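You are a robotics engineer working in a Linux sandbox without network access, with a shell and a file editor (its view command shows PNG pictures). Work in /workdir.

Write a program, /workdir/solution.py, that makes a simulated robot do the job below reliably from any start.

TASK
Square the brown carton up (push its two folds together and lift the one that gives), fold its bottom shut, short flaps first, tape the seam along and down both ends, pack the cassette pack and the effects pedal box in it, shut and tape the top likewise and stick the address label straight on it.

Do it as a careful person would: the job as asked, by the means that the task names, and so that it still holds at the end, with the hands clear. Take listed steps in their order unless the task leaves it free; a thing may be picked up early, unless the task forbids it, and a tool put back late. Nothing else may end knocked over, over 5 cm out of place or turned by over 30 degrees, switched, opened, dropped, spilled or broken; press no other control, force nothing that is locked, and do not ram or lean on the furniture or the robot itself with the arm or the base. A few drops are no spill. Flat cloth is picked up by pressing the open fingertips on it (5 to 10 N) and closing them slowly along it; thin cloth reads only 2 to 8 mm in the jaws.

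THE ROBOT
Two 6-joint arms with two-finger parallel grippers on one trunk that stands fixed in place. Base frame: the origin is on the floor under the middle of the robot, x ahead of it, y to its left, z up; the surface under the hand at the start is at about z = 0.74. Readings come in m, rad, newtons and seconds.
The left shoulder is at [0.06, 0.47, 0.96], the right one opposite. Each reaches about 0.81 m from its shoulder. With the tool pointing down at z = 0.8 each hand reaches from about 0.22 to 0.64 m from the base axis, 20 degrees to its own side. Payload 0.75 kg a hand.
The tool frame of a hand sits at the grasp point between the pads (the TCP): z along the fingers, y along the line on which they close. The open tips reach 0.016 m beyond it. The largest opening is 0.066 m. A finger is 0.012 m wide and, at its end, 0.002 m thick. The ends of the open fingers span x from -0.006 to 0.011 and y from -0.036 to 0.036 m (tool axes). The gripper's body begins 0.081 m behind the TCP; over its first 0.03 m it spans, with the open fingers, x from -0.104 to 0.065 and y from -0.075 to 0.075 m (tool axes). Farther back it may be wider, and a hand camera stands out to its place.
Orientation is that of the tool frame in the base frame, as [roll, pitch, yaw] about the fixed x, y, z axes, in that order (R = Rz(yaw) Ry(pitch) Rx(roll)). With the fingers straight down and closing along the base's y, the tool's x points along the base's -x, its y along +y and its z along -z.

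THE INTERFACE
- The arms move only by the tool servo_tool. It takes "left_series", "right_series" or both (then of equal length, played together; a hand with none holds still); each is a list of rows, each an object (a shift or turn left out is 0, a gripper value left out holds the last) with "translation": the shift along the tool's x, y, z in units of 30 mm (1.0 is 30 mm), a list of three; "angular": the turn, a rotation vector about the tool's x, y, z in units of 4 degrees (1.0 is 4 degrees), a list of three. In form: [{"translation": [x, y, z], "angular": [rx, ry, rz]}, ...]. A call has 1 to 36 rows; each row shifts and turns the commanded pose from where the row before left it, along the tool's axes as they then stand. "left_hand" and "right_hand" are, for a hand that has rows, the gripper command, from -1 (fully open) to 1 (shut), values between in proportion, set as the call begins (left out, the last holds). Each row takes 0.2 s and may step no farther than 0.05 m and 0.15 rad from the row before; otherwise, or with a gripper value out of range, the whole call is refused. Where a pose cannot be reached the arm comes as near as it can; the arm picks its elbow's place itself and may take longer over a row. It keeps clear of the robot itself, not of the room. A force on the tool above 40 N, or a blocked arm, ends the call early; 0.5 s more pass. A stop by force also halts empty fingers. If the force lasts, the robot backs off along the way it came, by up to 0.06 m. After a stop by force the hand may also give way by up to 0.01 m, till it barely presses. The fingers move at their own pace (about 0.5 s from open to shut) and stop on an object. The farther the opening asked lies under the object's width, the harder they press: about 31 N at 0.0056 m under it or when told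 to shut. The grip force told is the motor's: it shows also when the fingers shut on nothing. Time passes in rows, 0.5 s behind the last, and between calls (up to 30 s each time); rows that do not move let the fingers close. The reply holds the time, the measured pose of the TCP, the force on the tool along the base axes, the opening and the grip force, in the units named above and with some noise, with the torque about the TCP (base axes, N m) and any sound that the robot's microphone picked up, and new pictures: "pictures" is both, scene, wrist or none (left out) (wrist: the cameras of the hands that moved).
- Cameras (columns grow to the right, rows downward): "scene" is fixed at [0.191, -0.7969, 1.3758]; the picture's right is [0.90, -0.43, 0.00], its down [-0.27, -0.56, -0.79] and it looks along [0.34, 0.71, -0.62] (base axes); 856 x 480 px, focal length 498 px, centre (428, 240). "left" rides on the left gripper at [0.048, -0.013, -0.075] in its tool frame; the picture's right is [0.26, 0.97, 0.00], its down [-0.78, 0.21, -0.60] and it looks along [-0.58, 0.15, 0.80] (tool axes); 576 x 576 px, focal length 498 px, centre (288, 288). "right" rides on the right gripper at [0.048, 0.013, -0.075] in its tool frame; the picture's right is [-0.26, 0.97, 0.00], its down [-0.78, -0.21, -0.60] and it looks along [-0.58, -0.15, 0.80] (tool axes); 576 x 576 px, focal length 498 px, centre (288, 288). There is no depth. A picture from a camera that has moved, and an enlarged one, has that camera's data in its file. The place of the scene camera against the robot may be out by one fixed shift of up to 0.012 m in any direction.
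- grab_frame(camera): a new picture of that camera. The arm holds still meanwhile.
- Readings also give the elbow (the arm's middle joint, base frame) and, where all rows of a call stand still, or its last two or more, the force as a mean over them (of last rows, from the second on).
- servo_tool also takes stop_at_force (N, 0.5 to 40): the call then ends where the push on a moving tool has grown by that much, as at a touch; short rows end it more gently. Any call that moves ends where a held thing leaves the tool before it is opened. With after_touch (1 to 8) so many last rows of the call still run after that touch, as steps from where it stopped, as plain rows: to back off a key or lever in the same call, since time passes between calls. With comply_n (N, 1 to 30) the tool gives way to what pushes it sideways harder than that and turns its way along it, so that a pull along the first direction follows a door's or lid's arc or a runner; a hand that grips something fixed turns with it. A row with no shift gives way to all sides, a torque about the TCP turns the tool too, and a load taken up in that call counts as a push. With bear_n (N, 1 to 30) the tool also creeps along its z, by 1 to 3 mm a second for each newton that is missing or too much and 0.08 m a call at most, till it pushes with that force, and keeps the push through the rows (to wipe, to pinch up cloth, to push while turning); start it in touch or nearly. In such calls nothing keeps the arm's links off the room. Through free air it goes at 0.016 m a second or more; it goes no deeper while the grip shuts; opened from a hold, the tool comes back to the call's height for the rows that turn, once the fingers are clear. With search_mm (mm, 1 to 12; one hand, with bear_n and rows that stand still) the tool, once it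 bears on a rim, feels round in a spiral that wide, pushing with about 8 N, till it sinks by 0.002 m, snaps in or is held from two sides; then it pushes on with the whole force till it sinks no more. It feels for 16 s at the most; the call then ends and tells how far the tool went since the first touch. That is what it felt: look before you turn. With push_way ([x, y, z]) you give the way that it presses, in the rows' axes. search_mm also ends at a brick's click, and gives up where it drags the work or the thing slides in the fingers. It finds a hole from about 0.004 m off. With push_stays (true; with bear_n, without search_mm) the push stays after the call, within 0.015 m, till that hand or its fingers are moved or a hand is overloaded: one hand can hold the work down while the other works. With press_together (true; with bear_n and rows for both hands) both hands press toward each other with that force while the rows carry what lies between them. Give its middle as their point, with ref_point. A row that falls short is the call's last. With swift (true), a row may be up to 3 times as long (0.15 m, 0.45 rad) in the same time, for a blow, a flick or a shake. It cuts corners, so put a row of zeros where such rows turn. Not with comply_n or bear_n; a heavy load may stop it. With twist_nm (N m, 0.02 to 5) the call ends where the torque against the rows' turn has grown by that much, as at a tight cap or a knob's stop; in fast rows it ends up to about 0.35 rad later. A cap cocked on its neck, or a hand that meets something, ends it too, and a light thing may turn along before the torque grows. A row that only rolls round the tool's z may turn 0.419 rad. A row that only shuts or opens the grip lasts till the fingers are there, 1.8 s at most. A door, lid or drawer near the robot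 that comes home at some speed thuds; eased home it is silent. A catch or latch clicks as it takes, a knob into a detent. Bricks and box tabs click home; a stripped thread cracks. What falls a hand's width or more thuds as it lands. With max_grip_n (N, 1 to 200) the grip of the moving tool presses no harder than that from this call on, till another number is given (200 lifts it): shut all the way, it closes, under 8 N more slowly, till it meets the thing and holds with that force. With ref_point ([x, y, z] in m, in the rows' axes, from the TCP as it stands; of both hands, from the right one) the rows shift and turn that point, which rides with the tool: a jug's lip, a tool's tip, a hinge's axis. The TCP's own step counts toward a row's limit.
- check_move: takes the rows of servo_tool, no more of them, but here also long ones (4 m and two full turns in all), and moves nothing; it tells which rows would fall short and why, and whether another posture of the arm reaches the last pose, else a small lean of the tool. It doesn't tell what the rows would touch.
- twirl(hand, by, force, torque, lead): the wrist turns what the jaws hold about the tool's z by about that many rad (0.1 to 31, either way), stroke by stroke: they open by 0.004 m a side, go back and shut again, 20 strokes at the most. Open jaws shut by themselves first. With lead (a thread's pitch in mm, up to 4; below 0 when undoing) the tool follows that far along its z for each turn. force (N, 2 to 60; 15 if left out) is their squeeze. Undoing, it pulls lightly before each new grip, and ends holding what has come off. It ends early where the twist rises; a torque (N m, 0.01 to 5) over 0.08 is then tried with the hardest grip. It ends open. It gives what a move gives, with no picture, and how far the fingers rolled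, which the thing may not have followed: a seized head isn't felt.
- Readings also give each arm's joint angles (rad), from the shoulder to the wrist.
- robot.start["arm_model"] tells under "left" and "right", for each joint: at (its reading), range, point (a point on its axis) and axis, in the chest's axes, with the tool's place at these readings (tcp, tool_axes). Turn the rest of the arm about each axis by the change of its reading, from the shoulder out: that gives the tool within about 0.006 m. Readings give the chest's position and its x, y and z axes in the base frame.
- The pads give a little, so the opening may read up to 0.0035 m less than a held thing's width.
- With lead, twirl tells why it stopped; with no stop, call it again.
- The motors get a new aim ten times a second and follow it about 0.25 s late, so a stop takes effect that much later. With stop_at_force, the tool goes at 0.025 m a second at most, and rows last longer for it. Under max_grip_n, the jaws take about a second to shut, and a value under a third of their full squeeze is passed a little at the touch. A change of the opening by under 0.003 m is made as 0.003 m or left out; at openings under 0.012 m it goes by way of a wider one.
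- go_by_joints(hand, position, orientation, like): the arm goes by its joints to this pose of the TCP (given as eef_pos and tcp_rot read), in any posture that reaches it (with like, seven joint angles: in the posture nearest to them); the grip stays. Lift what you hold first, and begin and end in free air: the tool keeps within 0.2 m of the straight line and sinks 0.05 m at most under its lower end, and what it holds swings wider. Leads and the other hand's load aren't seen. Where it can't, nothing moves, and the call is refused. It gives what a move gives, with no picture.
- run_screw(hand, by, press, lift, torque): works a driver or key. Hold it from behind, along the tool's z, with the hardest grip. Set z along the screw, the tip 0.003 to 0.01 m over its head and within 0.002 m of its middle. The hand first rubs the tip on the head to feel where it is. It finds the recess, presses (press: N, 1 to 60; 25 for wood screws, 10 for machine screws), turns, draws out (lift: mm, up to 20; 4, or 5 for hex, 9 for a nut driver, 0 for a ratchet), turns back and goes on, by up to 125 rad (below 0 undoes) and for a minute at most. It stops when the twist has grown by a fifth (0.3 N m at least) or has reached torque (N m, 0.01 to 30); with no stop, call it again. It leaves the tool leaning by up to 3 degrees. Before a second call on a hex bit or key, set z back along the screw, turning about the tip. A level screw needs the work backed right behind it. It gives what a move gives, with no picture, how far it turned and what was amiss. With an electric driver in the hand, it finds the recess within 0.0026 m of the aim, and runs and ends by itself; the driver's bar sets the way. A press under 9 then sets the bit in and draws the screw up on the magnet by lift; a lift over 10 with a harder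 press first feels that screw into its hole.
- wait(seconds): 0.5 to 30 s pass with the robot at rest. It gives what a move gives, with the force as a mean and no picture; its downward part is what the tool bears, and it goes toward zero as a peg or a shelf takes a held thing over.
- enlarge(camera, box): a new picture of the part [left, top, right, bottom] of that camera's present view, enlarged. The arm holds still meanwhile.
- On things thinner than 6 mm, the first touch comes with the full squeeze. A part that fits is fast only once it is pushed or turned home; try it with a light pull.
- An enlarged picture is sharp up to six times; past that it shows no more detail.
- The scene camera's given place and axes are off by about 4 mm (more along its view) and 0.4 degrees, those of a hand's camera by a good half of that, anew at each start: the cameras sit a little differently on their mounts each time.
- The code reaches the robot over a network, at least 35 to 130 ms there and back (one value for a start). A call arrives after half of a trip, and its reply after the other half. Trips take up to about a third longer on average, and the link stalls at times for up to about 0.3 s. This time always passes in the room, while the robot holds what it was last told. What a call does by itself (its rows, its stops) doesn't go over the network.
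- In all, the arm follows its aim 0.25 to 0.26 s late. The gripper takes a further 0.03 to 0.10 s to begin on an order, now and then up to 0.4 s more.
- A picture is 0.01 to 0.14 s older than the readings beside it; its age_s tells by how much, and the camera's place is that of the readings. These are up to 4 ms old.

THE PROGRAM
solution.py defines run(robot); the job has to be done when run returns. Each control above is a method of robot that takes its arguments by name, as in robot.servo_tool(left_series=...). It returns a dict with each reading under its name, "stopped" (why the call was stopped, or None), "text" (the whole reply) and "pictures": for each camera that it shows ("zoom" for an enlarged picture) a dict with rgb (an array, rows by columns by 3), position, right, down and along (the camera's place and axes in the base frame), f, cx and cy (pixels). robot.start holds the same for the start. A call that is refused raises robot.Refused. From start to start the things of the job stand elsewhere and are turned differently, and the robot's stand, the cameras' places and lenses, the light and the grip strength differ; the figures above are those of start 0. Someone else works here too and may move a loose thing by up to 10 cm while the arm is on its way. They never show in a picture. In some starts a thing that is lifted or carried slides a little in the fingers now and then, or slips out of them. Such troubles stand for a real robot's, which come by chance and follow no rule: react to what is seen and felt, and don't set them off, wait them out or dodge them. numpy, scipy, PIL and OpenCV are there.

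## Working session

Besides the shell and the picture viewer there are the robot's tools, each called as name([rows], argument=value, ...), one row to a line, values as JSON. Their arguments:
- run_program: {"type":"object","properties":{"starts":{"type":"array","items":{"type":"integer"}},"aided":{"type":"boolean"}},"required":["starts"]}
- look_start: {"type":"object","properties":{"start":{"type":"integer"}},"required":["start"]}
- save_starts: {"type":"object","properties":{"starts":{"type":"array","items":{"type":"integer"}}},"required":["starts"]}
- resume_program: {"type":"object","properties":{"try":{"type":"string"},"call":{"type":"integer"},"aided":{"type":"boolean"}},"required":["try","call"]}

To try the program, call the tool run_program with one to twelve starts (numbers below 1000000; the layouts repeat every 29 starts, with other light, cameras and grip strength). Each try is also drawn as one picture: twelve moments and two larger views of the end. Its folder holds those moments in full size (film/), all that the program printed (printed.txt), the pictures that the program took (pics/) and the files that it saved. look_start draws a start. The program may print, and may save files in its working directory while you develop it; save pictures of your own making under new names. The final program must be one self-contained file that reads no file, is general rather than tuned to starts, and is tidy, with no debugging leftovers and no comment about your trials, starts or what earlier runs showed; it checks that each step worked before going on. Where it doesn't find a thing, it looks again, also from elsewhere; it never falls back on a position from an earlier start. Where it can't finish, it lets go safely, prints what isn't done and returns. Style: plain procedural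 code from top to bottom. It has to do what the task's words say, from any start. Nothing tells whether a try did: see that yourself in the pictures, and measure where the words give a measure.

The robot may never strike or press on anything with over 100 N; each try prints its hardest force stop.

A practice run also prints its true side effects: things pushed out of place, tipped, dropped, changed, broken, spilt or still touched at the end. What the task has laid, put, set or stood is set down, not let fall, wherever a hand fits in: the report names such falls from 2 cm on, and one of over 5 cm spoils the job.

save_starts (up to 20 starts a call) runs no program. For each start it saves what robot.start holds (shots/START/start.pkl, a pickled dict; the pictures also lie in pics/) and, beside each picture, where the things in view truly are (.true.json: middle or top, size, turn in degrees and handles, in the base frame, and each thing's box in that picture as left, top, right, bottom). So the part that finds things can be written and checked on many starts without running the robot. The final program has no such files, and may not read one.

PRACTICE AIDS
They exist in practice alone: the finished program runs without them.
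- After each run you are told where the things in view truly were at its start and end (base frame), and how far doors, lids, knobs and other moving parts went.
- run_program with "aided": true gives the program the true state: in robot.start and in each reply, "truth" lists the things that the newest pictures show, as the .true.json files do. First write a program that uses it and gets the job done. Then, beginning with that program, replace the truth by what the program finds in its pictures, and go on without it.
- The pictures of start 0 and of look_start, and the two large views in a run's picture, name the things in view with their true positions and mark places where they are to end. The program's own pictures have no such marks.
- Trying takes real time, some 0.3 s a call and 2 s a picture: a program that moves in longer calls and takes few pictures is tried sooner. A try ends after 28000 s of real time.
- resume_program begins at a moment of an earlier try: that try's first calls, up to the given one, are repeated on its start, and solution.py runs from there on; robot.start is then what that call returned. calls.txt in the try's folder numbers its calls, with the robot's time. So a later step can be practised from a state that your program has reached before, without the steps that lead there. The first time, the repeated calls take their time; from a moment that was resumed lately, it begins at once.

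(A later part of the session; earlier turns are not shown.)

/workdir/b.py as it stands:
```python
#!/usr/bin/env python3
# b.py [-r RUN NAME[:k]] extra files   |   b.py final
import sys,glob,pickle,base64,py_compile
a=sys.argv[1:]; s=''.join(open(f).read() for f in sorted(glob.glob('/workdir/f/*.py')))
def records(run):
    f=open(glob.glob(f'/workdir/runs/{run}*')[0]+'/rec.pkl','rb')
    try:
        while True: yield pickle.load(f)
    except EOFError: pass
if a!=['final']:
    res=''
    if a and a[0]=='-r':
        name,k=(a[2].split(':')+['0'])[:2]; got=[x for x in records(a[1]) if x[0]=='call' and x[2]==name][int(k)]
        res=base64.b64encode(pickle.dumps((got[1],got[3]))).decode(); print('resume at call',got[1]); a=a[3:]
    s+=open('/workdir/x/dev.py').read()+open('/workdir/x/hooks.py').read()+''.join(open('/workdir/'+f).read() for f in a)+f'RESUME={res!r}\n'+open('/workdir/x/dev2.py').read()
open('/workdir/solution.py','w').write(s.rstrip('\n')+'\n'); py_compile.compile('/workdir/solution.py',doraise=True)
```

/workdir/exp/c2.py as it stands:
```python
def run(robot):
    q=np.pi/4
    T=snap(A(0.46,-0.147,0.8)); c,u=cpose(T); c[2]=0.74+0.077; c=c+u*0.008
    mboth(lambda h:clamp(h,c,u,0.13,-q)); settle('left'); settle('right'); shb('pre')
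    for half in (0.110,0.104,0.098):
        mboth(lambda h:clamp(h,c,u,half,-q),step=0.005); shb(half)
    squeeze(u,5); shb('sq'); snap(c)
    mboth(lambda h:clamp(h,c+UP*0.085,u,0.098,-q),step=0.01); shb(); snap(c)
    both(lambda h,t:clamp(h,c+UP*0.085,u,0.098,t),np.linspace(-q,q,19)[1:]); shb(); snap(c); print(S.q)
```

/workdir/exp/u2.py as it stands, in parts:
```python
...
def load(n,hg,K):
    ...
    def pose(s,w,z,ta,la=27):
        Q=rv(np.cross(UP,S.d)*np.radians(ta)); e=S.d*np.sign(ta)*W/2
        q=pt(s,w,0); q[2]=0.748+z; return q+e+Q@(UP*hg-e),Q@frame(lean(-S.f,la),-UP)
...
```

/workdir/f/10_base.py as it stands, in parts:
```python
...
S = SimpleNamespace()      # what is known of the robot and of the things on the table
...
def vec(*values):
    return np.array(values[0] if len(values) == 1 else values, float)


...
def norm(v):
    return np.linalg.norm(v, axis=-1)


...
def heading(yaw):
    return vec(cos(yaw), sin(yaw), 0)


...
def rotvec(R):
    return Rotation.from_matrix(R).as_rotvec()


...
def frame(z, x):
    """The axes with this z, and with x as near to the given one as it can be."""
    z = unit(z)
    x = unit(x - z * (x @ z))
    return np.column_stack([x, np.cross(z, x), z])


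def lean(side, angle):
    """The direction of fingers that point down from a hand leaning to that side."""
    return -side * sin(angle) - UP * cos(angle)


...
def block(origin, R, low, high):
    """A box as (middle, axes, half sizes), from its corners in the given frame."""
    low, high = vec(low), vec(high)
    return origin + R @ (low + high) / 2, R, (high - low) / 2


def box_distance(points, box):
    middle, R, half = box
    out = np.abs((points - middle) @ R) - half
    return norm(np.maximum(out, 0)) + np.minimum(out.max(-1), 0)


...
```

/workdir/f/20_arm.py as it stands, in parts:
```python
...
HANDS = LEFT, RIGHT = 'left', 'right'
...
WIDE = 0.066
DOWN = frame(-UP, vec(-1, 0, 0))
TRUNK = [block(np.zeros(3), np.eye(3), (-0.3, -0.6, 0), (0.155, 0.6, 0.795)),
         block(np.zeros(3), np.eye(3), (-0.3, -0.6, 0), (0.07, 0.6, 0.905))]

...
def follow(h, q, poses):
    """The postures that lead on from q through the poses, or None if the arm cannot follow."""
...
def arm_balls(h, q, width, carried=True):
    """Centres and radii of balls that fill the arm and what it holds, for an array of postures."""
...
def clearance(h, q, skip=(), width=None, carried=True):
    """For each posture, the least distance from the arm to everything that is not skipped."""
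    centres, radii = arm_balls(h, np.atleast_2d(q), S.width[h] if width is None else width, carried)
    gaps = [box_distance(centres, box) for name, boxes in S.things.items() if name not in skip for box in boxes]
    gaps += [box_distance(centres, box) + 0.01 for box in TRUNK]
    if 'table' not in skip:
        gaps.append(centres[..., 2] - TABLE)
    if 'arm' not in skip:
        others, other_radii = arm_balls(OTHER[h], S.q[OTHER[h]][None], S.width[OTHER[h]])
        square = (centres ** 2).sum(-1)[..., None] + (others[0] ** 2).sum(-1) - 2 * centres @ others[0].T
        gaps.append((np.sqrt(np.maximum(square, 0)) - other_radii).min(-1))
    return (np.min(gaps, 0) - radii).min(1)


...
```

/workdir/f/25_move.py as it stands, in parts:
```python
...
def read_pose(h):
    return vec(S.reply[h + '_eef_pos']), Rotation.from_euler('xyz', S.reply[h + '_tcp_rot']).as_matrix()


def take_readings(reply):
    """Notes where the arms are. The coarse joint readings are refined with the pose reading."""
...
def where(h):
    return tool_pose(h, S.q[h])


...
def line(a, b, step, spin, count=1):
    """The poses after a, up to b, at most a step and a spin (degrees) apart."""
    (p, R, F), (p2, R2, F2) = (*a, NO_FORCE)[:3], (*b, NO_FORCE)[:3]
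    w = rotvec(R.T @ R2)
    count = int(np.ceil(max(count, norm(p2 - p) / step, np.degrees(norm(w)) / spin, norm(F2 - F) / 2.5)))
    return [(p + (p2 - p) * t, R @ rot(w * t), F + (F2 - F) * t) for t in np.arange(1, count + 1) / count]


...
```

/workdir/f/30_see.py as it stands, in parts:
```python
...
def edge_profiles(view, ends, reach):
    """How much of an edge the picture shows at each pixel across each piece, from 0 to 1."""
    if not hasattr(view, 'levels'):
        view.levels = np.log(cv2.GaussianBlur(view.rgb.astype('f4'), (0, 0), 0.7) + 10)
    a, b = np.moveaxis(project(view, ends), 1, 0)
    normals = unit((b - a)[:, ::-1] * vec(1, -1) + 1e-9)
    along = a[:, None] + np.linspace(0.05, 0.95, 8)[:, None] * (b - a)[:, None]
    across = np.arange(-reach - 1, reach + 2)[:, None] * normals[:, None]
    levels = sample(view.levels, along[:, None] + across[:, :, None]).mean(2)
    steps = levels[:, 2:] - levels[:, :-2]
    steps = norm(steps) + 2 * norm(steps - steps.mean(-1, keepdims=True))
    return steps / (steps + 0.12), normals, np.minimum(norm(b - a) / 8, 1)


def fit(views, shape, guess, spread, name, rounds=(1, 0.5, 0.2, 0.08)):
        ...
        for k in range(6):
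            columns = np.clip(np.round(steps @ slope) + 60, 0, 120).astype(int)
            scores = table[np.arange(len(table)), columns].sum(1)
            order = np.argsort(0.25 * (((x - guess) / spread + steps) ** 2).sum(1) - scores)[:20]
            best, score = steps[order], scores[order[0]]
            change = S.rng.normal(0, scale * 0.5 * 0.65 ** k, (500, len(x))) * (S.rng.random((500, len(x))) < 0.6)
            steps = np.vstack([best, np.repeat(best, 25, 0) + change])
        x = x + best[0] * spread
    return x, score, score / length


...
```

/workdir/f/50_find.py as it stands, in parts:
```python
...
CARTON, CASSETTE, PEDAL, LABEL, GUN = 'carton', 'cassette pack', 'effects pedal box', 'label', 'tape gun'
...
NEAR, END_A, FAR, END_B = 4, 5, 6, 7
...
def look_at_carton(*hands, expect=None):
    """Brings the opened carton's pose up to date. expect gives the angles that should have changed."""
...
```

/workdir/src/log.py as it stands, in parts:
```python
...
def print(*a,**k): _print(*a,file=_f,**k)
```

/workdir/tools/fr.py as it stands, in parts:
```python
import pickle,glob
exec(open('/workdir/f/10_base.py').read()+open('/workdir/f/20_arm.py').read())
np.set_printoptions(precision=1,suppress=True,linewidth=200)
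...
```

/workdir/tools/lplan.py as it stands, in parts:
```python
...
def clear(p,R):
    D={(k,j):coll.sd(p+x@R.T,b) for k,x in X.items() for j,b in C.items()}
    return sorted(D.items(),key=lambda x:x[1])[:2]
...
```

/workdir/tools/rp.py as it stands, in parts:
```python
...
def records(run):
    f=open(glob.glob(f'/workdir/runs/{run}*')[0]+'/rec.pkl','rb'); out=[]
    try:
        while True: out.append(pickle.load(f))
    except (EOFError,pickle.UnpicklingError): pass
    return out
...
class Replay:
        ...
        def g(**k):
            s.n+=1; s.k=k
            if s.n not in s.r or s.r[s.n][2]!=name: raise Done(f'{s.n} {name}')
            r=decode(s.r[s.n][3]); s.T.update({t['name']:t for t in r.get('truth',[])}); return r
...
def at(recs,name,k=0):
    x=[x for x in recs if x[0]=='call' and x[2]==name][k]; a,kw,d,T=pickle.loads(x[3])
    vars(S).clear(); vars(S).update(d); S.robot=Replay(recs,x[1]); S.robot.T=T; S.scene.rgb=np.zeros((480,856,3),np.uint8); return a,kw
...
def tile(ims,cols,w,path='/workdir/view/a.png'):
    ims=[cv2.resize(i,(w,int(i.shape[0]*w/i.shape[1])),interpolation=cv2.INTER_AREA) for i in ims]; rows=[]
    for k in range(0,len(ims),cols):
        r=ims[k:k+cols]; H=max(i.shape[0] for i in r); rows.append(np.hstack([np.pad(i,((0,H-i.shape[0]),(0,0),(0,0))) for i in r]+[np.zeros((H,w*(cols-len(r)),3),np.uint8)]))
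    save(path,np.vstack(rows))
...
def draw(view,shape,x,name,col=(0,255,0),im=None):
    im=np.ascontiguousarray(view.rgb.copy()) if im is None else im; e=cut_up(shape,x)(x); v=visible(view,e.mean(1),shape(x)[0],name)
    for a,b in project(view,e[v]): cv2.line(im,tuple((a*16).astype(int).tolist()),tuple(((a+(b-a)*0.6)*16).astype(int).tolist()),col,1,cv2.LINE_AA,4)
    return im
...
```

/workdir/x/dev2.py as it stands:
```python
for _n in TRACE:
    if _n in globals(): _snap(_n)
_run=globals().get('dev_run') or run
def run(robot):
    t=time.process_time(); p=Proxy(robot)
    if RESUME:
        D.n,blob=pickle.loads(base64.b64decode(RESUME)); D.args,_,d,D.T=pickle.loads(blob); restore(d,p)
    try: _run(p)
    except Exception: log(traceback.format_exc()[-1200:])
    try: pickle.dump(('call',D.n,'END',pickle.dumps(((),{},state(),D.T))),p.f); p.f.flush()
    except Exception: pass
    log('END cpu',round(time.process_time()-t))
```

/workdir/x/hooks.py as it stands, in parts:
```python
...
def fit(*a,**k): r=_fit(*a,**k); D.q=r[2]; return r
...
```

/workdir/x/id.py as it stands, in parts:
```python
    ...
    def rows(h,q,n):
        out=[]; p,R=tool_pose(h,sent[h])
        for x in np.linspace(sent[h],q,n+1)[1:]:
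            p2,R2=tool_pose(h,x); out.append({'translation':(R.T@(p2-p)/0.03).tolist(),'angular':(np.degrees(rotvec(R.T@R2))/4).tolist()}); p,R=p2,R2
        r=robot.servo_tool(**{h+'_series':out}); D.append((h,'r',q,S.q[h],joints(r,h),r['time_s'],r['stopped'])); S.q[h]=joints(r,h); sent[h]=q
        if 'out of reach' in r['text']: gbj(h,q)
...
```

```bash
cd /workdir; cat x/c2.py; sed -n 1,40p exp/k1.py | cut -c1-220; grep -h "meet the robot" runs/032_start9/log.txt | head -5 | cut -c1-400; ls runs | tail -5; du -sh runs; df -h /workdir | tail -1
```

```text
def dev_run(robot):
    wake0=robot.start; h=LEFT; S.robot=robot; S.offset={h:np.zeros(6) for h in HANDS}; S.q={}; S.width={}; take_readings(robot.start)
    a=S.q[h]; log(np.degrees(a)); b=np.radians([-71,41,91,139,70,74])
    def go(q,like=True):
        p,R=tool_pose(h,q)
        try: take_readings(robot.go_by_joints(hand=h,position=p.tolist(),orientation=Rotation.from_matrix(R).as_euler('xyz').tolist(),**({'like':np.insert(q*joint_signs(h),2,0).tolist()} if like else {}))); log('ok',np.degrees(q).round(),np.degrees(S.q[h]).round(),S.reply['time_s']); return True
        except robot.Refused as e: log('no',np.degrees(q).round(),e)
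    go(b); go(b)
    p,R=read_pose(h); p2,R2=tool_pose(h,b)
    log(robot.check_move(left_series=[{'translation':(R.T@(p2-p)/0.03).tolist(),'angular':(np.degrees(rotvec(R.T@R2))/4).tolist()}])['text'][:600])
    for t in (0.25,0.5,0.75,0.9,1): go(a+(b-a)*t)
    go(b,False)
    for q5 in (0,40,74,120,160,-40,-74,-120):
        b[5]=np.radians(q5); go(b)
def chk(h,way):
    rows=rows_to(*S.sent[h],way)
    r=S.robot.check_move(**{h+'_series':rows}); return r['text']
def run(robot):
    first=True
    for name,R in (('fwd,cam up',frame([1,0,0],[0,0,1])),('fwd,dummy right',frame([1,0,0],[0,1,0])),('45 down',frame([1,0,-1],[0,1,0]))):
      for y in (-0.1,-0.3):
        for z in (0.82,0.9,1.0,1.1):
            xs=np.arange(0.30,-0.05,-0.01)
            way=[(A(0.35,y,z)+R[:,2]*0.2,R)]+[(A(x,y,z)+R[:,2]*0.2,R) for x in xs]
            t=chk('right',way)
            if first: print(t); first=False
            print(name,y,z,t[:230].replace('\n',' '))
right hand would fall short: row 13, 14, 15, 16, 17, 18, 19, 20, 21, 22, 23, 24, 25, 26, 27, 28, 29, 30, 31, 32, 33, 34, 35, 36 (row 13: the arm would meet the robot's body; short by 0.006 m and 0.0 rad; no clear posture reaches the last pose from here)
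fwd,cam up -0.1 0.82 right hand would fall short: row 13, 14, 15, 16, 17, 18, 19, 20, 21, 22, 23, 24, 25, 26, 27, 28, 29, 30, 31, 32, 33, 34, 35, 36 (row 13: the arm would meet the robot's body; short by 0.006 m and 0.0 rad; no clear posture reaches t
fwd,cam up -0.1 0.9 right hand would fall short: row 22, 23, 24, 25, 26, 27, 28, 29, 30, 31, 32, 33, 34, 35, 36 (row 22: the arm would meet the robot's body; short by 0.011 m and 0.0 rad; no clear posture reaches the last pose from here; it does with
fwd,cam up -0.3 0.82 right hand would fall short: row 13, 14, 15, 16, 17, 18, 19, 20, 21, 22, 23, 24, 25, 26, 27, 28, 29, 30, 31, 32, 33, 34, 35, 36 (row 13: the arm would meet the robot's body; short by 0.004 m and 0.0 rad; no clear posture reaches t
fwd,cam up -0.3 0.9 right hand would fall short: row 22, 23, 24, 25, 26, 27, 28, 29, 30, 31, 32, 33, 34, 35, 36 (row 22: the arm would meet the robot's body; short by 0.011 m and 0.0 rad; no clear posture reaches the last pose from here; it does with
094_start9
095_start9
096_start9
097_start20
097_start9
1.7G	runs
/dev/vda        252G  3.3G   78G   5% /
```

```bash
cd /workdir; cat > x/pb.py <<'E'
import re
def dev_run(robot):
    out=[]; S.offset={h:np.zeros(6) for h in HANDS}; rng=np.random.default_rng(1); take_readings(robot.wait(seconds=0.5))
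    for h in HANDS:
      n=0
      while n<260:
        side=heading(rng.uniform(100,260)); z=lean(side,rng.uniform(15,95)); R=frame(z,rng.normal(0,1,3)); p=vec(0.42,rng.uniform(-0.3,0.15),rng.uniform(0.75,0.93))
        way=[(p+vec(-0.007*k,0,0),R) for k in range(35)]
        rows0=line(read_pose(h),way[0],0.03,8); q=follow(h,S.q[h],rows0)
        if q is None or np.abs(np.diff(q,axis=0)).max()>0.6: continue
        Q=follow(h,q[-1],way[:20])
        if Q is None: continue
        n+=1; rows=[]; a,Ra=read_pose(h)
        for b,Rb in way: rows.append({'translation':(Ra.T@(b-a)/0.03).tolist(),'angular':(np.degrees(rotvec(Ra.T@Rb))/4).tolist()}); a,Ra=b,Rb
        try: t=robot.rb.check_move(**{h+'_series':rows})['text']
        except robot.Refused as e: t='refused '+str(e)
        out.append((h,q[-1],way,t))
    pickle.dump(out,open('probe.pkl','wb'))
E
./b.py -r 097_start20 pin_lower_flap x/pb.py
```

```text
resume at call 132
```

resume_program(try="097_start20", call=3)

```text
start 20: the program ran to its end; ended at 56 s after 521 calls; force stops 0; side effects: none; picture: runs/098_start20/film.png
truly, at the start (base frame, m): brown carton middle [0.41, -0.121, 0.742], turned -75.0 degrees; cassette pack middle [0.416, 0.067, 0.775], turned -4.0 degrees; brown carton inside top [0.367, -0.133, 0.818], turned -75.0 degrees; effects pedal box middle [0.382, 0.193, 0.764], turned 47.0 degrees; address label middle [0.561, 0.03, 0.815], turned -85.0 degrees; brown carton back bottom flap middle [0.363, -0.289, 0.751], turned to 0.0 degrees (shut 90.0, open 0.0); brown carton back wall middle [0.449, -0.266, 0.751], turned to 178.0 degrees (shut 90.0, open 0.0); brown carton front bottom flap middle [0.324, -0.144, 0.742], turned to 0.0 degrees (shut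 90.0, open 0.0); brown carton left bottom flap middle [0.32, -0.114, 0.748], turned to 0.0 degrees (shut 90.0, open 0.0); brown carton left wall middle [0.402, -0.092, 0.748], turned to 2.0 degrees (shut 90.0, open 0.0); brown carton back top flap middle [0.535, -0.243, 0.751], turned to 0.0 degrees (shut 90.0, open 0.0); brown carton front top flap middle [0.496, -0.098, 0.742], turned to 0.0 degrees (shut 90.0, open 0.0); brown carton left top flap middle [0.484, -0.07, 0.748], turned to 0.0 degrees (shut 90.0, open 0.0); label feeder middle [0.586, 0.032, 0.777], turned -85.0 degrees; red tape gun middle [0.43, -0.551, 0.769], turned 8.0 degrees; carton leaflet middle [0.736, -0.296, 0.873], turned -82.0 degrees
truly, at the end (base frame, m): brown carton middle [0.41, -0.121, 0.742], turned -75.0 degrees; cassette pack middle [0.416, 0.067, 0.775], turned -4.0 degrees; brown carton inside top [0.367, -0.133, 0.818], turned -75.0 degrees; effects pedal box middle [0.382, 0.193, 0.764], turned 47.0 degrees; address label middle [0.561, 0.03, 0.815], turned -85.0 degrees; red tape gun middle [0.43, -0.551, 0.769], turned 8.0 degrees; brown carton back bottom flap middle [0.363, -0.289, 0.751], turned to 0.0 degrees (shut 90.0, open 0.0); brown carton right wall middle [0.457, -0.295, 0.744], turned to 2.0 degrees (shut 90.0, open 0.0); brown carton back wall middle [0.449, -0.266, 0.751], turned to 178.0 degrees (shut 90.0, open 0.0); brown carton back top flap middle [0.535, -0.243, 0.751], turned to 0.0 degrees (shut 90.0, open 0.0); carton leaflet middle [0.736, -0.296, 0.873], turned -82.0 degrees; brown carton front bottom flap middle [0.324, -0.144, 0.742], turned to 0.0 degrees (shut 90.0, open 0.0)
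truly, parts that move: brown carton back bottom flap turns from 90 (shut) to 0 (open) degrees: 0 at the start, 0 to 0 on the way, 0 at the end; brown carton back wall turns from 90 (shut) to 0 (open) degrees: 178 at the start, 178 to 178 on the way, 178 at the end; brown carton front bottom flap turns from 90 (shut) to 0 (open) degrees: 0 at the start, 0 to 0 on the way, 0 at the end; brown carton left bottom flap turns from 90 (shut) to 0 (open) degrees: 0 at the start, 0 to 0 on the way, 0 at the end; brown carton left wall turns from 90 (shut) to 0 (open) degrees: 2 at the start, 2 to 2 on the way, 2 at the end; brown carton back top flap turns from 90 (shut) to 0 (open) degrees: 0 at the start, 0 to 0 on the way, 0 at the end; brown carton front top flap turns from 90 (shut) to 0 (open) degrees: 0 at the start, 0 to 0 on the way, 0 at the end; brown carton left top flap turns from 90 (shut) to 0 (open) degrees: 0 at the start, 0 to 0 on the way, 0 at the end
```

```bash
cd /workdir; cat > /tmp/a.py <<'E'
exec(open('/workdir/tools/rp.py').read())
import re,collections
at(records('097_start20'),'pin_lower_flap'); S.offset={h:np.zeros(6) for h in HANDS}
P=pickle.load(open('runs/098_start20/probe.pkl','rb'))
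B=[]; cnt=collections.Counter()
for h,q,way,t in P:
    m=re.search(r'\(row (\d+): ([^;]*); short by ([\d.]+)',t)
    cnt[m.group(2) if m else t[:50]]+=1
    if m and 'body' in m.group(2) and int(m.group(1))>2:
        k=int(m.group(1))-1; Q=follow(h,q,way[:k]+[(way[k][0]+vec(min(float(m.group(3)),0.007),0,0),way[k][1])])
        if Q is not None: B.append((h,Q[-1]))
print(cnt,len(B))
pickle.dump(B,open('/tmp/B.pkl','wb'))
G=collections.defaultdict(list)
for h,q in B:
    c,r=arm_balls(h,q[None],0.0 if h==LEFT else WIDE)
    d=np.array([box_distance(c[0],b)-r for b in TRUNK]); b,k=np.unravel_index(d.argmin(),d.shape)
    G[(b,k)].append(round(d.min()*1000))
for k in sorted(G): print(k,len(G[k]),np.percentile(G[k],[0,25,50,75,100]))
E
python3 /tmp/a.py
```

```text
Counter({"the arm would meet the robot's body": 311, 'every row is in reach': 174, 'joint 4 at its end (1 is at the shoulder)': 15, 'joint 6 at its end (1 is at the shoulder)': 10, "the arm can't take that pose from this posture": 9, 'joint 5 at its end (1 is at the shoulder)': 1}) 301
(np.int64(0), np.int64(0)) 5 [35. 36. 37. 41. 57.]
(np.int64(0), np.int64(1)) 1 [39. 39. 39. 39. 39.]
(np.int64(0), np.int64(5)) 4 [32.   32.75 34.   36.75 42.  ]
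(np.int64(0), np.int64(6)) 2 [37.   37.75 38.5  39.25 40.  ]
(np.int64(0), np.int64(7)) 1 [45. 45. 45. 45. 45.]
(np.int64(0), np.int64(9)) 4 [35.   37.25 39.5  41.25 42.  ]
(np.int64(0), np.int64(10)) 2 [36.  36.5 37.  37.5 38. ]
(np.int64(0), np.int64(12)) 3 [36.  38.5 41.  46.5 52. ]
(np.int64(0), np.int64(13)) 1 [38. 38. 38. 38. 38.]
(np.int64(0), np.int64(14)) 5 [33. 37. 39. 42. 42.]
(np.int64(0), np.int64(15)) 2 [30. 32. 34. 36. 38.]
(np.int64(0), np.int64(16)) 3 [27.  31.  35.  38.5 42. ]
(np.int64(0), np.int64(18)) 14 [12.   17.5  24.   28.75 41.  ]
(np.int64(0), np.int64(22)) 13 [14. 27. 33. 37. 46.]
(np.int64(0), np.int64(23)) 18 [ 8.  15.  26.5 37.  47. ]
(np.int64(0), np.int64(27)) 19 [ 8.  15.  24.  43.5 67. ]
(np.int64(0), np.int64(28)) 28 [ 4.    8.75 16.   28.   44.  ]
(np.int64(0), np.int64(29)) 52 [-36.    15.    25.5   33.25  45.  ]
(np.int64(0), np.int64(32)) 6 [29.   32.25 34.   35.75 36.  ]
(np.int64(0), np.int64(33)) 40 [-1.    9.75 15.5  29.25 36.  ]
(np.int64(0), np.int64(34)) 1 [9. 9. 9. 9. 9.]
(np.int64(1), np.int64(18)) 3 [20. 32. 44. 51. 58.]
(np.int64(1), np.int64(22)) 1 [17. 17. 17. 17. 17.]
(np.int64(1), np.int64(23)) 7 [24.  28.5 32.  42.5 54. ]
(np.int64(1), np.int64(27)) 11 [ 9.   9.5 28.  48.  59. ]
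(np.int64(1), np.int64(28)) 7 [11.  20.5 29.  39.  44. ]
(np.int64(1), np.int64(29)) 11 [-33.    1.   17.   31.5  42. ]
(np.int64(1), np.int64(31)) 1 [4. 4. 4. 4. 4.]
(np.int64(1), np.int64(32)) 1 [-28. -28. -28. -28. -28.]
(np.int64(1), np.int64(33)) 32 [-35.    1.5   6.5  16.5  38. ]
(np.int64(1), np.int64(34)) 2 [29.   30.25 31.5  32.75 34.  ]
(np.int64(1), np.int64(35)) 1 [21. 21. 21. 21. 21.]
```

```bash
cd /workdir; cat > /tmp/a.py <<'E'
exec(open('/workdir/tools/rp.py').read())
at(records('097_start20'),'pin_lower_flap'); S.offset={h:np.zeros(6) for h in HANDS}
B=pickle.load(open('/tmp/B.pkl','rb'))
C=[arm_balls(h,q[None],WIDE) for h,q in B]; c=np.array([x[0][0] for x in C]); r=C[0][1]
def gaps(x,model):
    d=[box_distance(c,block(np.zeros(3),np.eye(3),(-0.3,-0.6,0),(x[0],0.6,x[1]))),box_distance(c,block(np.zeros(3),np.eye(3),(-0.3,-0.6,0),(x[2],0.6,x[3])))]
    if model: d.append(box_distance(c,block(np.zeros(3),np.eye(3),(-0.3,-x[6],0),(x[4],x[6],x[5]))))
    return (np.min(d,0)-r)
for model,x0 in ((0,[0.17,0.81,0.09,0.92]),(1,[0.16,0.8,0.09,0.92,0.19,0.82,0.1])):
    s=least_squares(lambda x:gaps(x,model).min(1),x0,loss='soft_l1',f_scale=0.005); g=gaps(s.x,model); print(s.x,np.percentile(g.min(1)*1000,[0,5,25,50,75,95,100]))
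    if not model:
        k=g.argmin(1); pts=c[np.arange(len(c)),k]; e=g.min(1)*1000
        for lo in np.arange(-0.4,0.25,0.05):
            m=(pts[:,1]>=lo)&(pts[:,1]<lo+0.05)
            if m.any(): print('y',round(lo,2),m.sum(),np.percentile(e[m],[0,25,50,75,100]).round())
        for lo in np.arange(0.7,1.0,0.02):
            m=(pts[:,2]>=lo)&(pts[:,2]<lo+0.02)
            if m.any(): print('z',round(lo,2),m.sum(),np.percentile(e[m],[0,25,50,75,100]).round())
        for b in np.unique(k): m=k==b; print('ball',b,m.sum(),np.percentile(e[m],[0,25,50,75,100]).round())
E
python3 /tmp/a.py
```

```text
[ 0.164  0.838  0.084 -0.392] [-44.988  -9.845  -3.78    0.008   4.065   8.819  12.969]
y -0.4 1 [-2. -2. -2. -2. -2.]
y -0.35 6 [-45.  -4.  -1.   0.   8.]
y -0.3 17 [-11.   0.   1.   6.  13.]
y -0.25 13 [-13.  -5.  -1.   2.   8.]
y -0.2 30 [-12.  -5.  -0.   4.  11.]
y -0.15 28 [-10.  -3.   0.   3.   9.]
y -0.1 35 [-13.  -3.   0.   5.  10.]
y -0.05 50 [-17.  -4.  -1.   3.  12.]
y -0.0 44 [-10.  -3.   1.   3.   9.]
y 0.05 40 [-9. -6. -2.  3. 10.]
y 0.1 22 [-9. -1.  2.  5.  9.]
y 0.15 12 [-14.  -3.   3.   4.  12.]
y 0.2 1 [9. 9. 9. 9. 9.]
z 0.72 1 [-45. -45. -45. -45. -45.]
z 0.74 2 [0. 1. 1. 1. 1.]
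z 0.76 3 [-4. -2.  0.  2.  4.]
z 0.78 10 [-7. -4. -2. -0.  6.]
z 0.8 34 [-9. -3. -2.  0.  8.]
z 0.82 68 [-12.  -3.   0.   3.  12.]
z 0.84 143 [-17.  -4.   2.   5.  12.]
z 0.86 40 [-11.  -7.  -2.   2.  13.]
ball 0 3 [3. 4. 5. 5. 5.]
ball 1 6 [1. 4. 5. 6. 8.]
ball 2 1 [3. 3. 3. 3. 3.]
ball 3 4 [3. 4. 4. 6. 9.]
ball 4 4 [-1.  2.  5.  7.  8.]
ball 5 6 [ 2.  3.  6.  8. 10.]
ball 7 7 [ 4.  5.  7.  9. 12.]
ball 8 2 [4. 4. 4. 4. 4.]
ball 9 3 [3. 3. 3. 3. 3.]
ball 10 6 [1. 2. 3. 4. 7.]
ball 11 1 [4. 4. 4. 4. 4.]
ball 12 3 [1. 3. 5. 6. 7.]
ball 13 2 [3. 3. 4. 4. 5.]
ball 14 5 [-0.  5.  7.  8.  9.]
ball 15 2 [6. 7. 8. 9. 9.]
ball 16 7 [ 7.  8.  9.  9. 10.]
ball 17 4 [ 4.  5.  6.  7. 10.]
ball 18 21 [-3. -2.  1.  2.  5.]
ball 22 16 [-5. -0.  1.  3.  9.]
ball 23 28 [-6. -3. -1.  0.  5.]
ball 27 19 [-9. -4.  0.  2.  7.]
ball 28 37 [-13.  -6.  -3.  -2.  13.]
ball 29 51 [-45.  -1.   3.   6.  12.]
ball 31 2 [-4. -2. -0.  1.  3.]
ball 32 13 [-7. -4. -1.  1.  6.]
ball 33 35 [-17. -10.  -8.  -5.  -2.]
ball 34 12 [-12.  -8.  -6.  -5.  -3.]
ball 35 1 [-3. -3. -3. -3. -3.]
[0.164 0.838 0.075 0.826 0.163 0.833 0.117] [-44.988  -9.845  -3.78    0.008   4.065   8.819  12.969]
```

```bash
cd /workdir; cat > /tmp/a.py <<'E'
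exec(open('/workdir/tools/rp.py').read())
R_=records('097_start9'); ims=[]
calls=[x for x in R_ if x[0]=='call' and x[2]=='look_at_carton']
print([x[1] for x in calls])
_p,_c=picture,close_up; V=[]
def picture(*a): V.append(_p(*a)); return V[-1]
def close_up(*a): V.append(_c(*a)); return V[-1]
for k in (4,5):
    a,kw=at(R_,'look_at_carton',k); V.clear(); t=time.time()
    x=look_at_carton(*a,expect={END_A:S.pose[CARTON][END_A]}); print(x,time.time()-t)
    for ang in range(-5,125,10):
        y=x.copy(); y[END_A]=ang; z,s,q=fit(V,standing,y,np.where(np.arange(8)==END_A,4,vec(0.006,0.006,3,1,3,3,3,3)/4),CARTON); print(ang,z[END_A].round(),round(s,1),round(q,2),end=' | ')
    print()
    for v in V: ims+=[draw(v,standing,x,CARTON)]
tile(ims,3,520)
E
python3 /tmp/a.py
```

```text
[202, 209, 224, 228, 261, 265, 296, 300, 309, 313, 345, 349]
[  0.453  -0.143 130.209  -2.586   2.652  75.145  -0.506   1.993] 3.0821855068206787
-5 -6.0 44.8 0.24 | 5 -6.0 44.2 0.24 | 15 19.0 41.5 0.22 | 25 24.0 41.4 0.22 | 35 37.0 41.9 0.23 | 45 46.0 41.4 0.23 | 55 67.0 42.9 0.23 | 65 71.0 45.3 0.25 | 75 78.0 45.8 0.25 | 85 83.0 45.7 0.25 | 95 89.0 44.2 0.24 | 105 92.0 42.0 0.23 | 115 115.0 40.5 0.22 | 
[  0.455  -0.141 130.806  -3.358   1.15   76.086   1.509   2.457] 3.7760844230651855
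-5 -7.0 46.1 0.22 | 5 -6.0 46.0 0.22 | 15 17.0 43.5 0.2 | 25 28.0 42.1 0.2 | 35 37.0 42.5 0.2 | 45 47.0 43.5 0.2 | 55 67.0 48.0 0.21 | 65 69.0 45.9 0.22 | 75 75.0 48.3 0.23 | 85 83.0 47.2 0.22 | 95 88.0 47.3 0.22 | 105 90.0 45.0 0.21 | 115 114.0 43.7 0.2 | 
```

View /workdir/view/a.png

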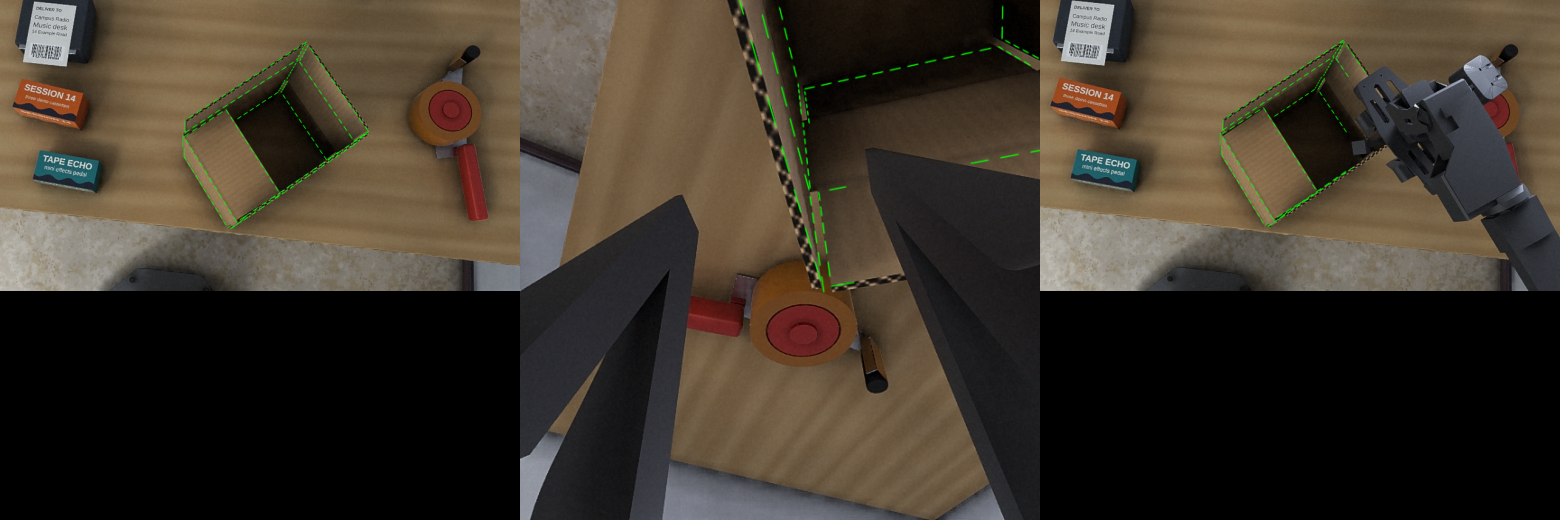

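```bash
cd /workdir; cat > /tmp/e.py <<'E'
import re
def sub(f,a,b,n=1):
    p='/workdir/f/'+f; s=open(p).read(); assert s.count(a)>=1,(f,a); assert n==0 or s.count(a)==n,(f,a,s.count(a)); open(p,'w').write(s.replace(a,b))
E
cp /tmp/e.py tools/e.py; git init -q . 2>/dev/null; printf 'runs\nshots\nview\npics\nstart0\n__pycache__\n' > .gitignore; git add -A >/dev/null; git -c user.name=me -c user.email=m@x commit -qm draft; cat > /tmp/p.py <<'E'
exec(open('/workdir/tools/e.py').read())
sub('30_see.py','''    return steps / (steps + 0.12), normals, np.minimum(norm(b - a) / 8, 1)
''','''    apart = (a + b)[:, None] / 2 - (a + b) / 2
    beside = (np.abs(apart * normals).sum(-1) * 0 + np.abs((apart * normals).sum(-1)) < 3.5) & (np.abs(normals @ normals.T) > 0.95)
    shared = (beside * np.maximum(1 - norm(apart) / (norm(b - a) + 1), 0)).sum(0)
    return steps / (steps + 0.12), normals, np.minimum(norm(b - a) / 8, 1) / shared
'''.replace("np.abs(apart * normals).sum(-1) * 0 + ",""))
sub('30_see.py','return x, score, score / length','return x, score - 0.06 * length, score / length')
sub('20_arm.py','''(0.155, 0.6, 0.795)),
         block(np.zeros(3), np.eye(3), (-0.3, -0.6, 0), (0.07, 0.6, 0.905))]''','''(0.164, 0.6, 0.838)),
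         block(np.zeros(3), np.eye(3), (-0.3, -0.6, 0), (0.06, 0.6, 0.9))]''')
sub('20_arm.py','''    gaps += [box_distance(centres, box) + 0.01 for box in TRUNK]
''','''    gaps += [box_distance(centres, box) for box in TRUNK]
''')
E
python3 /tmp/p.py; python3 /tmp/a.py
```

```text
[202, 209, 224, 228, 261, 265, 296, 300, 309, 313, 345, 349]
[  0.453  -0.144 130.26   -3.008   2.746  78.899  -0.719   0.223] 3.5688390731811523
-5 -6.0 24.6 0.24 | 5 -6.0 24.8 0.24 | 15 18.0 24.4 0.22 | 25 24.0 23.8 0.22 | 35 37.0 24.4 0.23 | 45 43.0 23.6 0.22 | 55 63.0 22.7 0.22 | 65 70.0 26.9 0.24 | 75 77.0 27.8 0.25 | 85 81.0 29.6 0.26 | 95 90.0 25.0 0.23 | 105 92.0 26.0 0.24 | 115 114.0 24.7 0.23 | 
[  0.455  -0.142 131.176  -3.603  -0.013  80.496   0.696   2.285] 4.3252575397491455
-5 -6.0 24.8 0.21 | 5 -6.0 24.4 0.21 | 15 19.0 24.3 0.2 | 25 29.0 23.8 0.2 | 35 36.0 23.6 0.2 | 45 47.0 23.9 0.2 | 55 68.0 25.9 0.21 | 65 70.0 25.7 0.21 | 75 75.0 28.2 0.22 | 85 81.0 27.8 0.22 | 95 87.0 26.9 0.22 | 105 91.0 24.7 0.2 | 115 113.0 23.9 0.2 | bash: git: command not found
bash: git: command not found
```

```bash
cd /workdir; mkdir -p bak; cp -r f bak/01; awk -F'[][]' '$2>=125 && $2<=262' runs/097_start9/verbose.txt | grep -v "see \|carton \[" | cut -c1-150; cat > /tmp/b.py <<'E'
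exec(open('/workdir/tools/rp.py').read())
for x in records('097_start9'):
    if x[0]=='reply' and 243<=x[1]<=246: print(x[1],x[3]['right_eef_pos'],x[3]['right_contact_force'],x[3]['time_s'])
E
python3 /tmp/b.py
```

```text
[125]  > locate tape gun
[125]  > locate carton
[125]  > locate label
[125]  > locate effects pedal box
[125]  > locate cassette pack
[125] > choose_site
[125]       site [  0.45   -0.135 130.   ] edges 0.316 0.404 car [0.4 1.1 0.6] cas [ 1.1 -0.7  1.2] eff [1.  0.5 0.3] lab [1.  1.1 0.1] tap [3.2 2.5 0
[125] > open_carton
[125]  > square_up
[125]   > lay_out
[125]    > carry cassette pack
[125]     > pick left cassette pack 0.066 0.0525
[126]     approach 493 l [0.396 0.474 1.043] lag [-0.   0.4 -0.9] F [0. 0. 0.] [ 1. -1. -2.] w 66.0
[128]      > look_again cassette pack left
[131]     pick 1674 l [0.546 0.11  0.837] lag [-0.2  1.2 -2.4] F [0. 0. 0.] [ 2. -0.  2.] w 66.0
[132]     settle 432 l [0.546 0.11  0.837] lag [ 0.1  1.1 -1.8] F [0. 0. 0.] [ 2. -1.  2.] w 66.0
[133]     settle 439 l [0.545 0.112 0.834] lag [ 0.4 -0.6  1.3] F [0. 0. 0.] [ 3. -2.  1.] w 66.0
[134]     pick 1676 l [0.546 0.111 0.796] lag [-0.4 -0.4 -1.2] F [0. 0. 0.] [ 2. -1.  2.] w 66.0
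[135]     close_on 1665 l [0.546 0.112 0.795] lag [-0.4 -1.2  0.5] F [0. 0. 0.] [ 3. -4. 10.] w 51.3
[135]     > set_down left
[136]     haul 1689 l [0.502 0.225 0.893] lag [ 0.1 -0.8  2.4] F [0. 0. 0.] [ 9. -6. -4.] w 51.3
[137]     set_down 1697 l [0.503 0.225 0.81 ] lag [-1.2 -0.5  0.5] F [0. 0. 0.] [ 2. -1.  0.] w 51.3
[138]     settle 432 l [0.503 0.225 0.809] lag [-0.9 -0.6  1.4] F [0. 0. 0.] [ 2. -2.  0.] w 51.3
[139]     settle 439 l [0.501 0.225 0.809] lag [ 0.4 -1.   1.2] F [0. 0. 0.] [ 7. -6. -4.] w 51.3
[140]     settle 439 l [0.5   0.225 0.809] lag [ 1.8 -0.6  1. ] F [0. 0. 0.] [ 2. -1. -5.] w 51.3
[141]     settle 439 l [0.501 0.224 0.809] lag [1.1 0.8 0.9] F [0. 0. 0.] [ 5. -4. -4.] w 51.3
[142]     set_down 1699 l [0.501 0.223 0.797] lag [ 0.5  1.4 -3.9] F [0. 0. 0.] [-0.  0.  8.] w 51.3
[143]     set_down 1703 l [0.501 0.225 0.797] lag [ 0.6 -0.1 -1.8] F [0. 0. 0.] [ 3. -2. -2.] w 66.0
[144]     set_down 1704 l [0.5   0.225 0.863] lag [ 1.5 -0.7  2.2] F [0. 0. 0.] [-1.  1. -3.] w 66.0
[144]      > look_again cassette pack left
[149]     approach 493 r [ 0.382 -0.569  1.048] lag [-0.2 -0.2 -6.8] F [0. 0. 0.] [ 0. -1. -1.] w 66.0
[151]    > look_again carton right
[154]     lay_out 1808 r [ 0.491 -0.129  0.765] lag [ 1.1 -0.  -2.3] F [ 0.  0. -8.] [ 2.  2. 17.] w 66.0
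[155]     lay_out 1809 r [ 0.478 -0.16   0.766] lag [-2.8 -2.6 -3.1] F [ 0.  0. -8.] [8. 5. 6.] w 65.6
[156]     lay_out 1810 r [ 0.475 -0.163  0.833] lag [ 0.2  0.1 -0. ] F [0. 0. 0.] [ 0. -0. -3.] w 66.0
[156]    > look_again carton right
[160]   > pin_lower_flap
[161]     approach 493 l [0.395 0.471 1.041] lag [ 2.  -0.6 -0.1] F [0. 0. 0.] [ 2. -1. -0.] w 0.0
[163]    > look_again carton left
[166]     pin_lower_flap 1821 l [ 0.341 -0.074  0.762] lag [ 0.1  0.3 -1.2] F [0. 0. 0.] [-1.  4.  4.] w 0.0
[166]    > feel left
[167]     feel 405 l [ 0.34  -0.073  0.752] lag [ 1.4 -0.4 -0.5] F [ 0.  0. -4.] [-2.  6.  6.] w 0.0
[168]     feel 412 l [ 0.34  -0.073  0.752] lag [ 1.4 -0.4  0. ] F [ 0.  0. -4.] [-0.  3.  6.] w 0.0
[168]       feel left [0.  0.  0.5] lag [ 1.4 -0.4  0. ]
[169]     pin_lower_flap 1823 l [ 0.346 -0.075  0.758] lag [ 0.8 -0.4  0. ] F [0. 0. 0.] [-3.  6.  4.] w 0.0
[170]     settle 432 l [ 0.347 -0.075  0.758] lag [ 0.7 -0.2 -0.2] F [0. 0. 0.] [-4.  6.  3.] w 0.0
[171]     pin_lower_flap 1825 l [ 0.364 -0.079  0.755] lag [ 1.8  0.2 -0.3] F [0. 0. 0.] [-4.  8.  3.] w 0.0
[172]     pin_lower_flap 1826 l [ 0.365 -0.08   0.755] lag [ 1.   0.8 -0.1] F [ 0.  0. -7.] [ 0. -0.  9.] w 0.0
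[172]   > lift_fold
[173]     approach 493 r [ 0.379 -0.57   1.041] lag [ 2.2  0.2 -0.3] F [0. 0. 0.] [ 3. -1.  0.] w 66.0
[176]    > look_again carton right
[179]     lift_fold 1852 r [ 0.421 -0.337  0.788] lag [-0.2  0.5 -0.8] F [0. 0. 0.] [ 1. -0.  2.] w 66.0
[179]    > feel right
[180]     feel 405 r [ 0.42  -0.337  0.777] lag [0.8 0.  0.5] F [ 0.  0. -4.] [-3.  0.  2.] w 66.0
[181]     feel 412 r [ 0.42  -0.337  0.775] lag [ 1.  -0.2  1.3] F [ 0.  0. -4.] [-3.  0.  3.] w 66.0
[181]       feel right [ 0.   0.  -0.5] lag [ 1.  -0.2  1.3]
[182]     lift_fold 1854 r [ 0.427 -0.311  0.776] lag [0.7 2.6 0.5] F [ 0.  0. -1.] [-4. -2.  3.] w 66.0
[183]     lift_fold 1855 r [ 0.442 -0.255  0.884] lag [0.4 2.8 3.4] F [0. 0. 0.] [ 0. -2. -5.] w 66.0
[183]    > opening_angle 50
[184]       angle 55.8 over 120 q0.30 err [1. 2.] 0 z0.742 tilt0 lw54 
[185]     square_up 1874 r [ 0.478 -0.111  0.895] lag [-1.2  1.4 -0.7] F [0. 0. 0.] [-4. -4.  2.] w 66.0
[187]     square_up 1877 r [ 0.44  -0.262  0.879] lag [-0.3 -0.8 -1.4] F [0. 0. 0.] [0. 1. 2.] w 66.0
[187]   > opening_angle 72
[188]       angle 74.1 over 120 q0.29 err [1. 2.] 1 z0.742 tilt0 lw73 
[189]     square_up 1874 r [ 0.483 -0.09   0.88 ] lag [-0.6  0.8 -0.1] F [0. 0. 0.] [-4. -4.  2.] w 66.0
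[191]     square_up 1877 r [ 0.446 -0.242  0.893] lag [-0.4 -0.8 -0.5] F [0. 0. 0.] [2. 1. 0.] w 66.0
[191]   > opening_angle 82.35765556463133
[192]       angle 87.8 over 130.4 q0.32 err [2. 2.] 0 z0.742 tilt0 lw88 
[193]     square_up 1874 r [ 0.484 -0.087  0.879] lag [-0.8  0.2 -1.1] F [0. 0. 0.] [-5. -4.  2.] w 66.0
[195]     square_up 1877 r [ 0.446 -0.239  0.893] lag [-0.2 -0.3  1.1] F [0. 0. 0.] [ 5.  2. -1.] w 66.0
[195]   > opening_angle 83.77049772734318
[196]       angle 90.1 over 131.8 q0.31 err [2. 3.] 1 z0.742 tilt0 lw90 
[197]     square_up 1884 r [ 0.43  -0.307  0.912] lag [-1.  -1.2  2.3] F [0. 0. 0.] [ 5.  1. -3.] w 66.0
[198]     square_up 1885 l [ 0.343 -0.068  0.786] lag [-0.1  0.8  0.4] F [0. 0. 0.] [ 3. -5. -5.] w 0.0
[199]     draw_out 1765 l [ 0.325 -0.051  0.81 ] lag [-0.2  1.1  0.5] F [0. 0. 0.] [ 2. -5. -2.] w 0.0
[202]   > look_at_carton
[203]  > stand_up
[204]     approach 493 r [ 0.428 -0.308  0.912] lag [ 1.1 -0.2  1.6] F [0. 0. 0.] [ 2. -0. -2.] w 46.1
[209]   > look_at_carton right
[212]     stand_up 1897 r [ 0.416 -0.065  0.897] lag [ 0.8  0.5 -1.6] F [0. 0. 0.] [-2. -6.  3.] w 46.1
[213]     settle 432 r [ 0.416 -0.065  0.897] lag [ 0.   0.5 -1.9] F [0. 0. 0.] [-2. -5.  3.] w 46.1
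[214]     settle 439 r [ 0.417 -0.065  0.895] lag [-0.3  0.2  0.1] F [0. 0. 0.] [-2. -6.  2.] w 46.1
[215]     stand_up 1899 r [ 0.448 -0.073  0.895] lag [-0.3  0.6  0.4] F [0. 0. 0.] [-3. -6.  3.] w 46.1
[216]     close_on 1665 r [ 0.448 -0.071  0.893] lag [-0.9 -1.   1.6] F [0. 0. 0.] [0. 1. 1.] w 2.6
[218]     stand_up 1902 r [ 0.393 -0.183  0.941] lag [-0.3 -2.2  2.7] F [0. 0. 0.] [-5. -5. -2.] w 2.6
[219]     settle 432 r [ 0.393 -0.183  0.941] lag [-0.6 -2.6  2.6] F [0. 0. 0.] [-4. -4. -3.] w 2.6
[220]     settle 439 r [ 0.392 -0.184  0.941] lag [-0.1 -1.2  2.6] F [0. 0. 0.] [ 4.  4. -1.] w 2.6
[221]     settle 439 r [ 0.392 -0.186  0.942] lag [0.4 0.7 1. ] F [0. 0. 0.] [ 5.  4. -1.] w 2.6
[222]     stand_up 1904 r [ 0.392 -0.186  0.924] lag [-0.1  0.8 -0.4] F [0. 0. 0.] [1. 1. 1.] w 2.6
[223]     stand_up 1907 r [ 0.392 -0.186  0.923] lag [-0.1  0.8  1. ] F [0. 0. 0.] [1. 0. 2.] w 32.6
[224]     stand_up 1908 r [ 0.392 -0.187  1.039] lag [ 0.   1.3 -0.5] F [0. 0. 0.] [ 0. -0. -3.] w 32.6
[224]   > look_at_carton right
[226] > shut_and_tape
[226]  > fold_end_a
[226]   > recentre
[226]   > brace
[227]     approach 493 r [ 0.393 -0.187  1.041] lag [-0.8  1.5 -2.9] F [0. 0. 0.] [ 3.  3. -1.] w 39.6
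[228]    > look_at_carton right
[231]     pinch_near_wall 1916 r [ 0.422 -0.22   1.02 ] lag [-0.2 -1.2 -0.6] F [0. 0. 0.] [-0.  2.  3.] w 39.6
[232]     settle 432 r [ 0.422 -0.221  1.019] lag [-0. -1. -0.] F [0. 0. 0.] [0. 1. 2.] w 39.6
[233]     pinch_near_wall 1918 r [ 0.424 -0.22   0.923] lag [-1.3 -0.4 -1.1] F [0. 0. 0.] [1. 1. 3.] w 39.6
[234]     close_on 1665 r [ 0.425 -0.22   0.922] lag [-1.7 -0.2  0.5] F [0. 0. 0.] [ 2.  2. 10.] w 2.6
[235]     brace 1942 r [ 0.425 -0.22   0.922] lag [0.2 1.3 0.4] F [  0.   0. -10.] [-3. -6.  4.] w 2.9
[236]     approach 493 l [0.394 0.47  1.043] lag [ 2.9 -0.2 -2.1] F [0. 0. 0.] [2. 1. 0.] w 66.0
[239]     fold_end_a 1958 l [ 0.317 -0.037  0.968] lag [1.4 0.3 1. ] F [0. 0. 0.] [-3.  6. -2.] w 66.0
[240]     settle 432 l [ 0.318 -0.037  0.968] lag [0.4 1.  1.4] F [0. 0. 0.] [-3.  6. -0.] w 66.0
[241]     settle 439 l [ 0.319 -0.038  0.969] lag [-0.3  1.6  0.5] F [0. 0. 0.] [ 2. -6. -0.] w 66.0
[242]     settle 439 l [ 0.318 -0.036  0.97 ] lag [ 0.5 -0.3 -0.7] F [0. 0. 0.] [ 4. -7. -0.] w 66.0
[243]     fold_end_a 1960 l [ 0.365 -0.091  0.895] lag [-1.7  1.9 -9.9] F [0. 0. 0.] [ 1. -2.  6.] w 66.0
[244]     fold_end_a 1962 l [ 0.366 -0.091  0.893] lag [-0.4 -0.2 -7.2] F [0. 0. 0.] [-2.  5.  7.] w 52.9
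[245]   !! servo_tool stopped in row 1 (left hand): the held thing left the tool; the commanded pose is now the measured one []
[245]     fold_end_a 1962 l [ 0.364 -0.089  0.892] lag [0. 0. 0.] F [0. 0. 0.] [-2.  4.  1.] w 41.3
[245]   TROUBLE a move of the left hand was cut short ['fold_end_a:1962', 'move:379', 'play:2334', 'play:374', 'check_stop:350']
[245]  > let_go
[246]     let_go 1737 l [ 0.365 -0.09   0.894] lag [-0.4  1.4 -2.6] F [0. 0. 0.] [  6. -10.   1.] w 38.1
[247]     let_go 1737 r [ 0.428 -0.221  0.922] lag [ 0.2 -1.3 -0.5] F [0. 0. 0.] [ 3.  2. -2.] w 2.9
[248]     let_go 1746 l [ 0.365 -0.09   0.897] lag [-0.8  0.9 -5.4] F [0. 0. 0.] [ 1. -1. -3.] w 41.1
[249]     draw_out 1765 l [ 0.356 -0.081  0.941] lag [ -0.5   2.5 -17.4] F [0. 0. 0.] [  6. -10.   1.] w 41.0
[250]     draw_out 1765 l [ 0.348 -0.069  0.972] lag [ -1.1   1.4 -16.3] F [0. 0. 0.] [  6. -10.   1.] w 41.0
[251]     draw_out 1765 l [ 0.339 -0.058  1.002] lag [ -1.    0.6 -13.9] F [0. 0. 0.] [ 4. -7. -0.] w 41.0
[252]     draw_out 1765 l [ 0.329 -0.047  1.035] lag [  0.8  -0.3 -14.3] F [0. 0. 0.] [ 0.  0. -2.] w 41.0
[253]     let_go 1746 r [ 0.428 -0.22   0.925] lag [ 0.4 -2.3 -3. ] F [0. 0. 0.] [ 1.  0. -3.] w 19.7
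[254]     draw_out 1765 r [ 0.429 -0.219  0.965] lag [ 1.1 -1.3 -7.8] F [0. 0. 0.] [-1.  0. -3.] w 19.7
[255]     draw_out 1765 r [ 0.431 -0.217  0.999] lag [ 1.1 -1.5 -7.6] F [0. 0. 0.] [-0. -1. -3.] w 19.7
[256]     draw_out 1765 r [ 0.432 -0.215  1.035] lag [ 1.4 -1.2 -8.6] F [0. 0. 0.] [-5. -4. -3.] w 19.7
[260]  > check_table
[261]   > look_at_carton
[262]  > fold_end_a
[262]   > recentre
[262]   > brace
243 [0.4246, -0.2228, 0.924] [-2.7, -2.6, 6.1] 397.0
244 [0.4248, -0.2229, 0.924] [-1.4, -3.4, 4.2] 398.3
245 [0.4264, -0.225, 0.9243] [-1.4, -1.0, -0.4] 399.8
246 [0.4274, -0.2262, 0.9246] [0.3, -2.4, 1.4] 401.3
```

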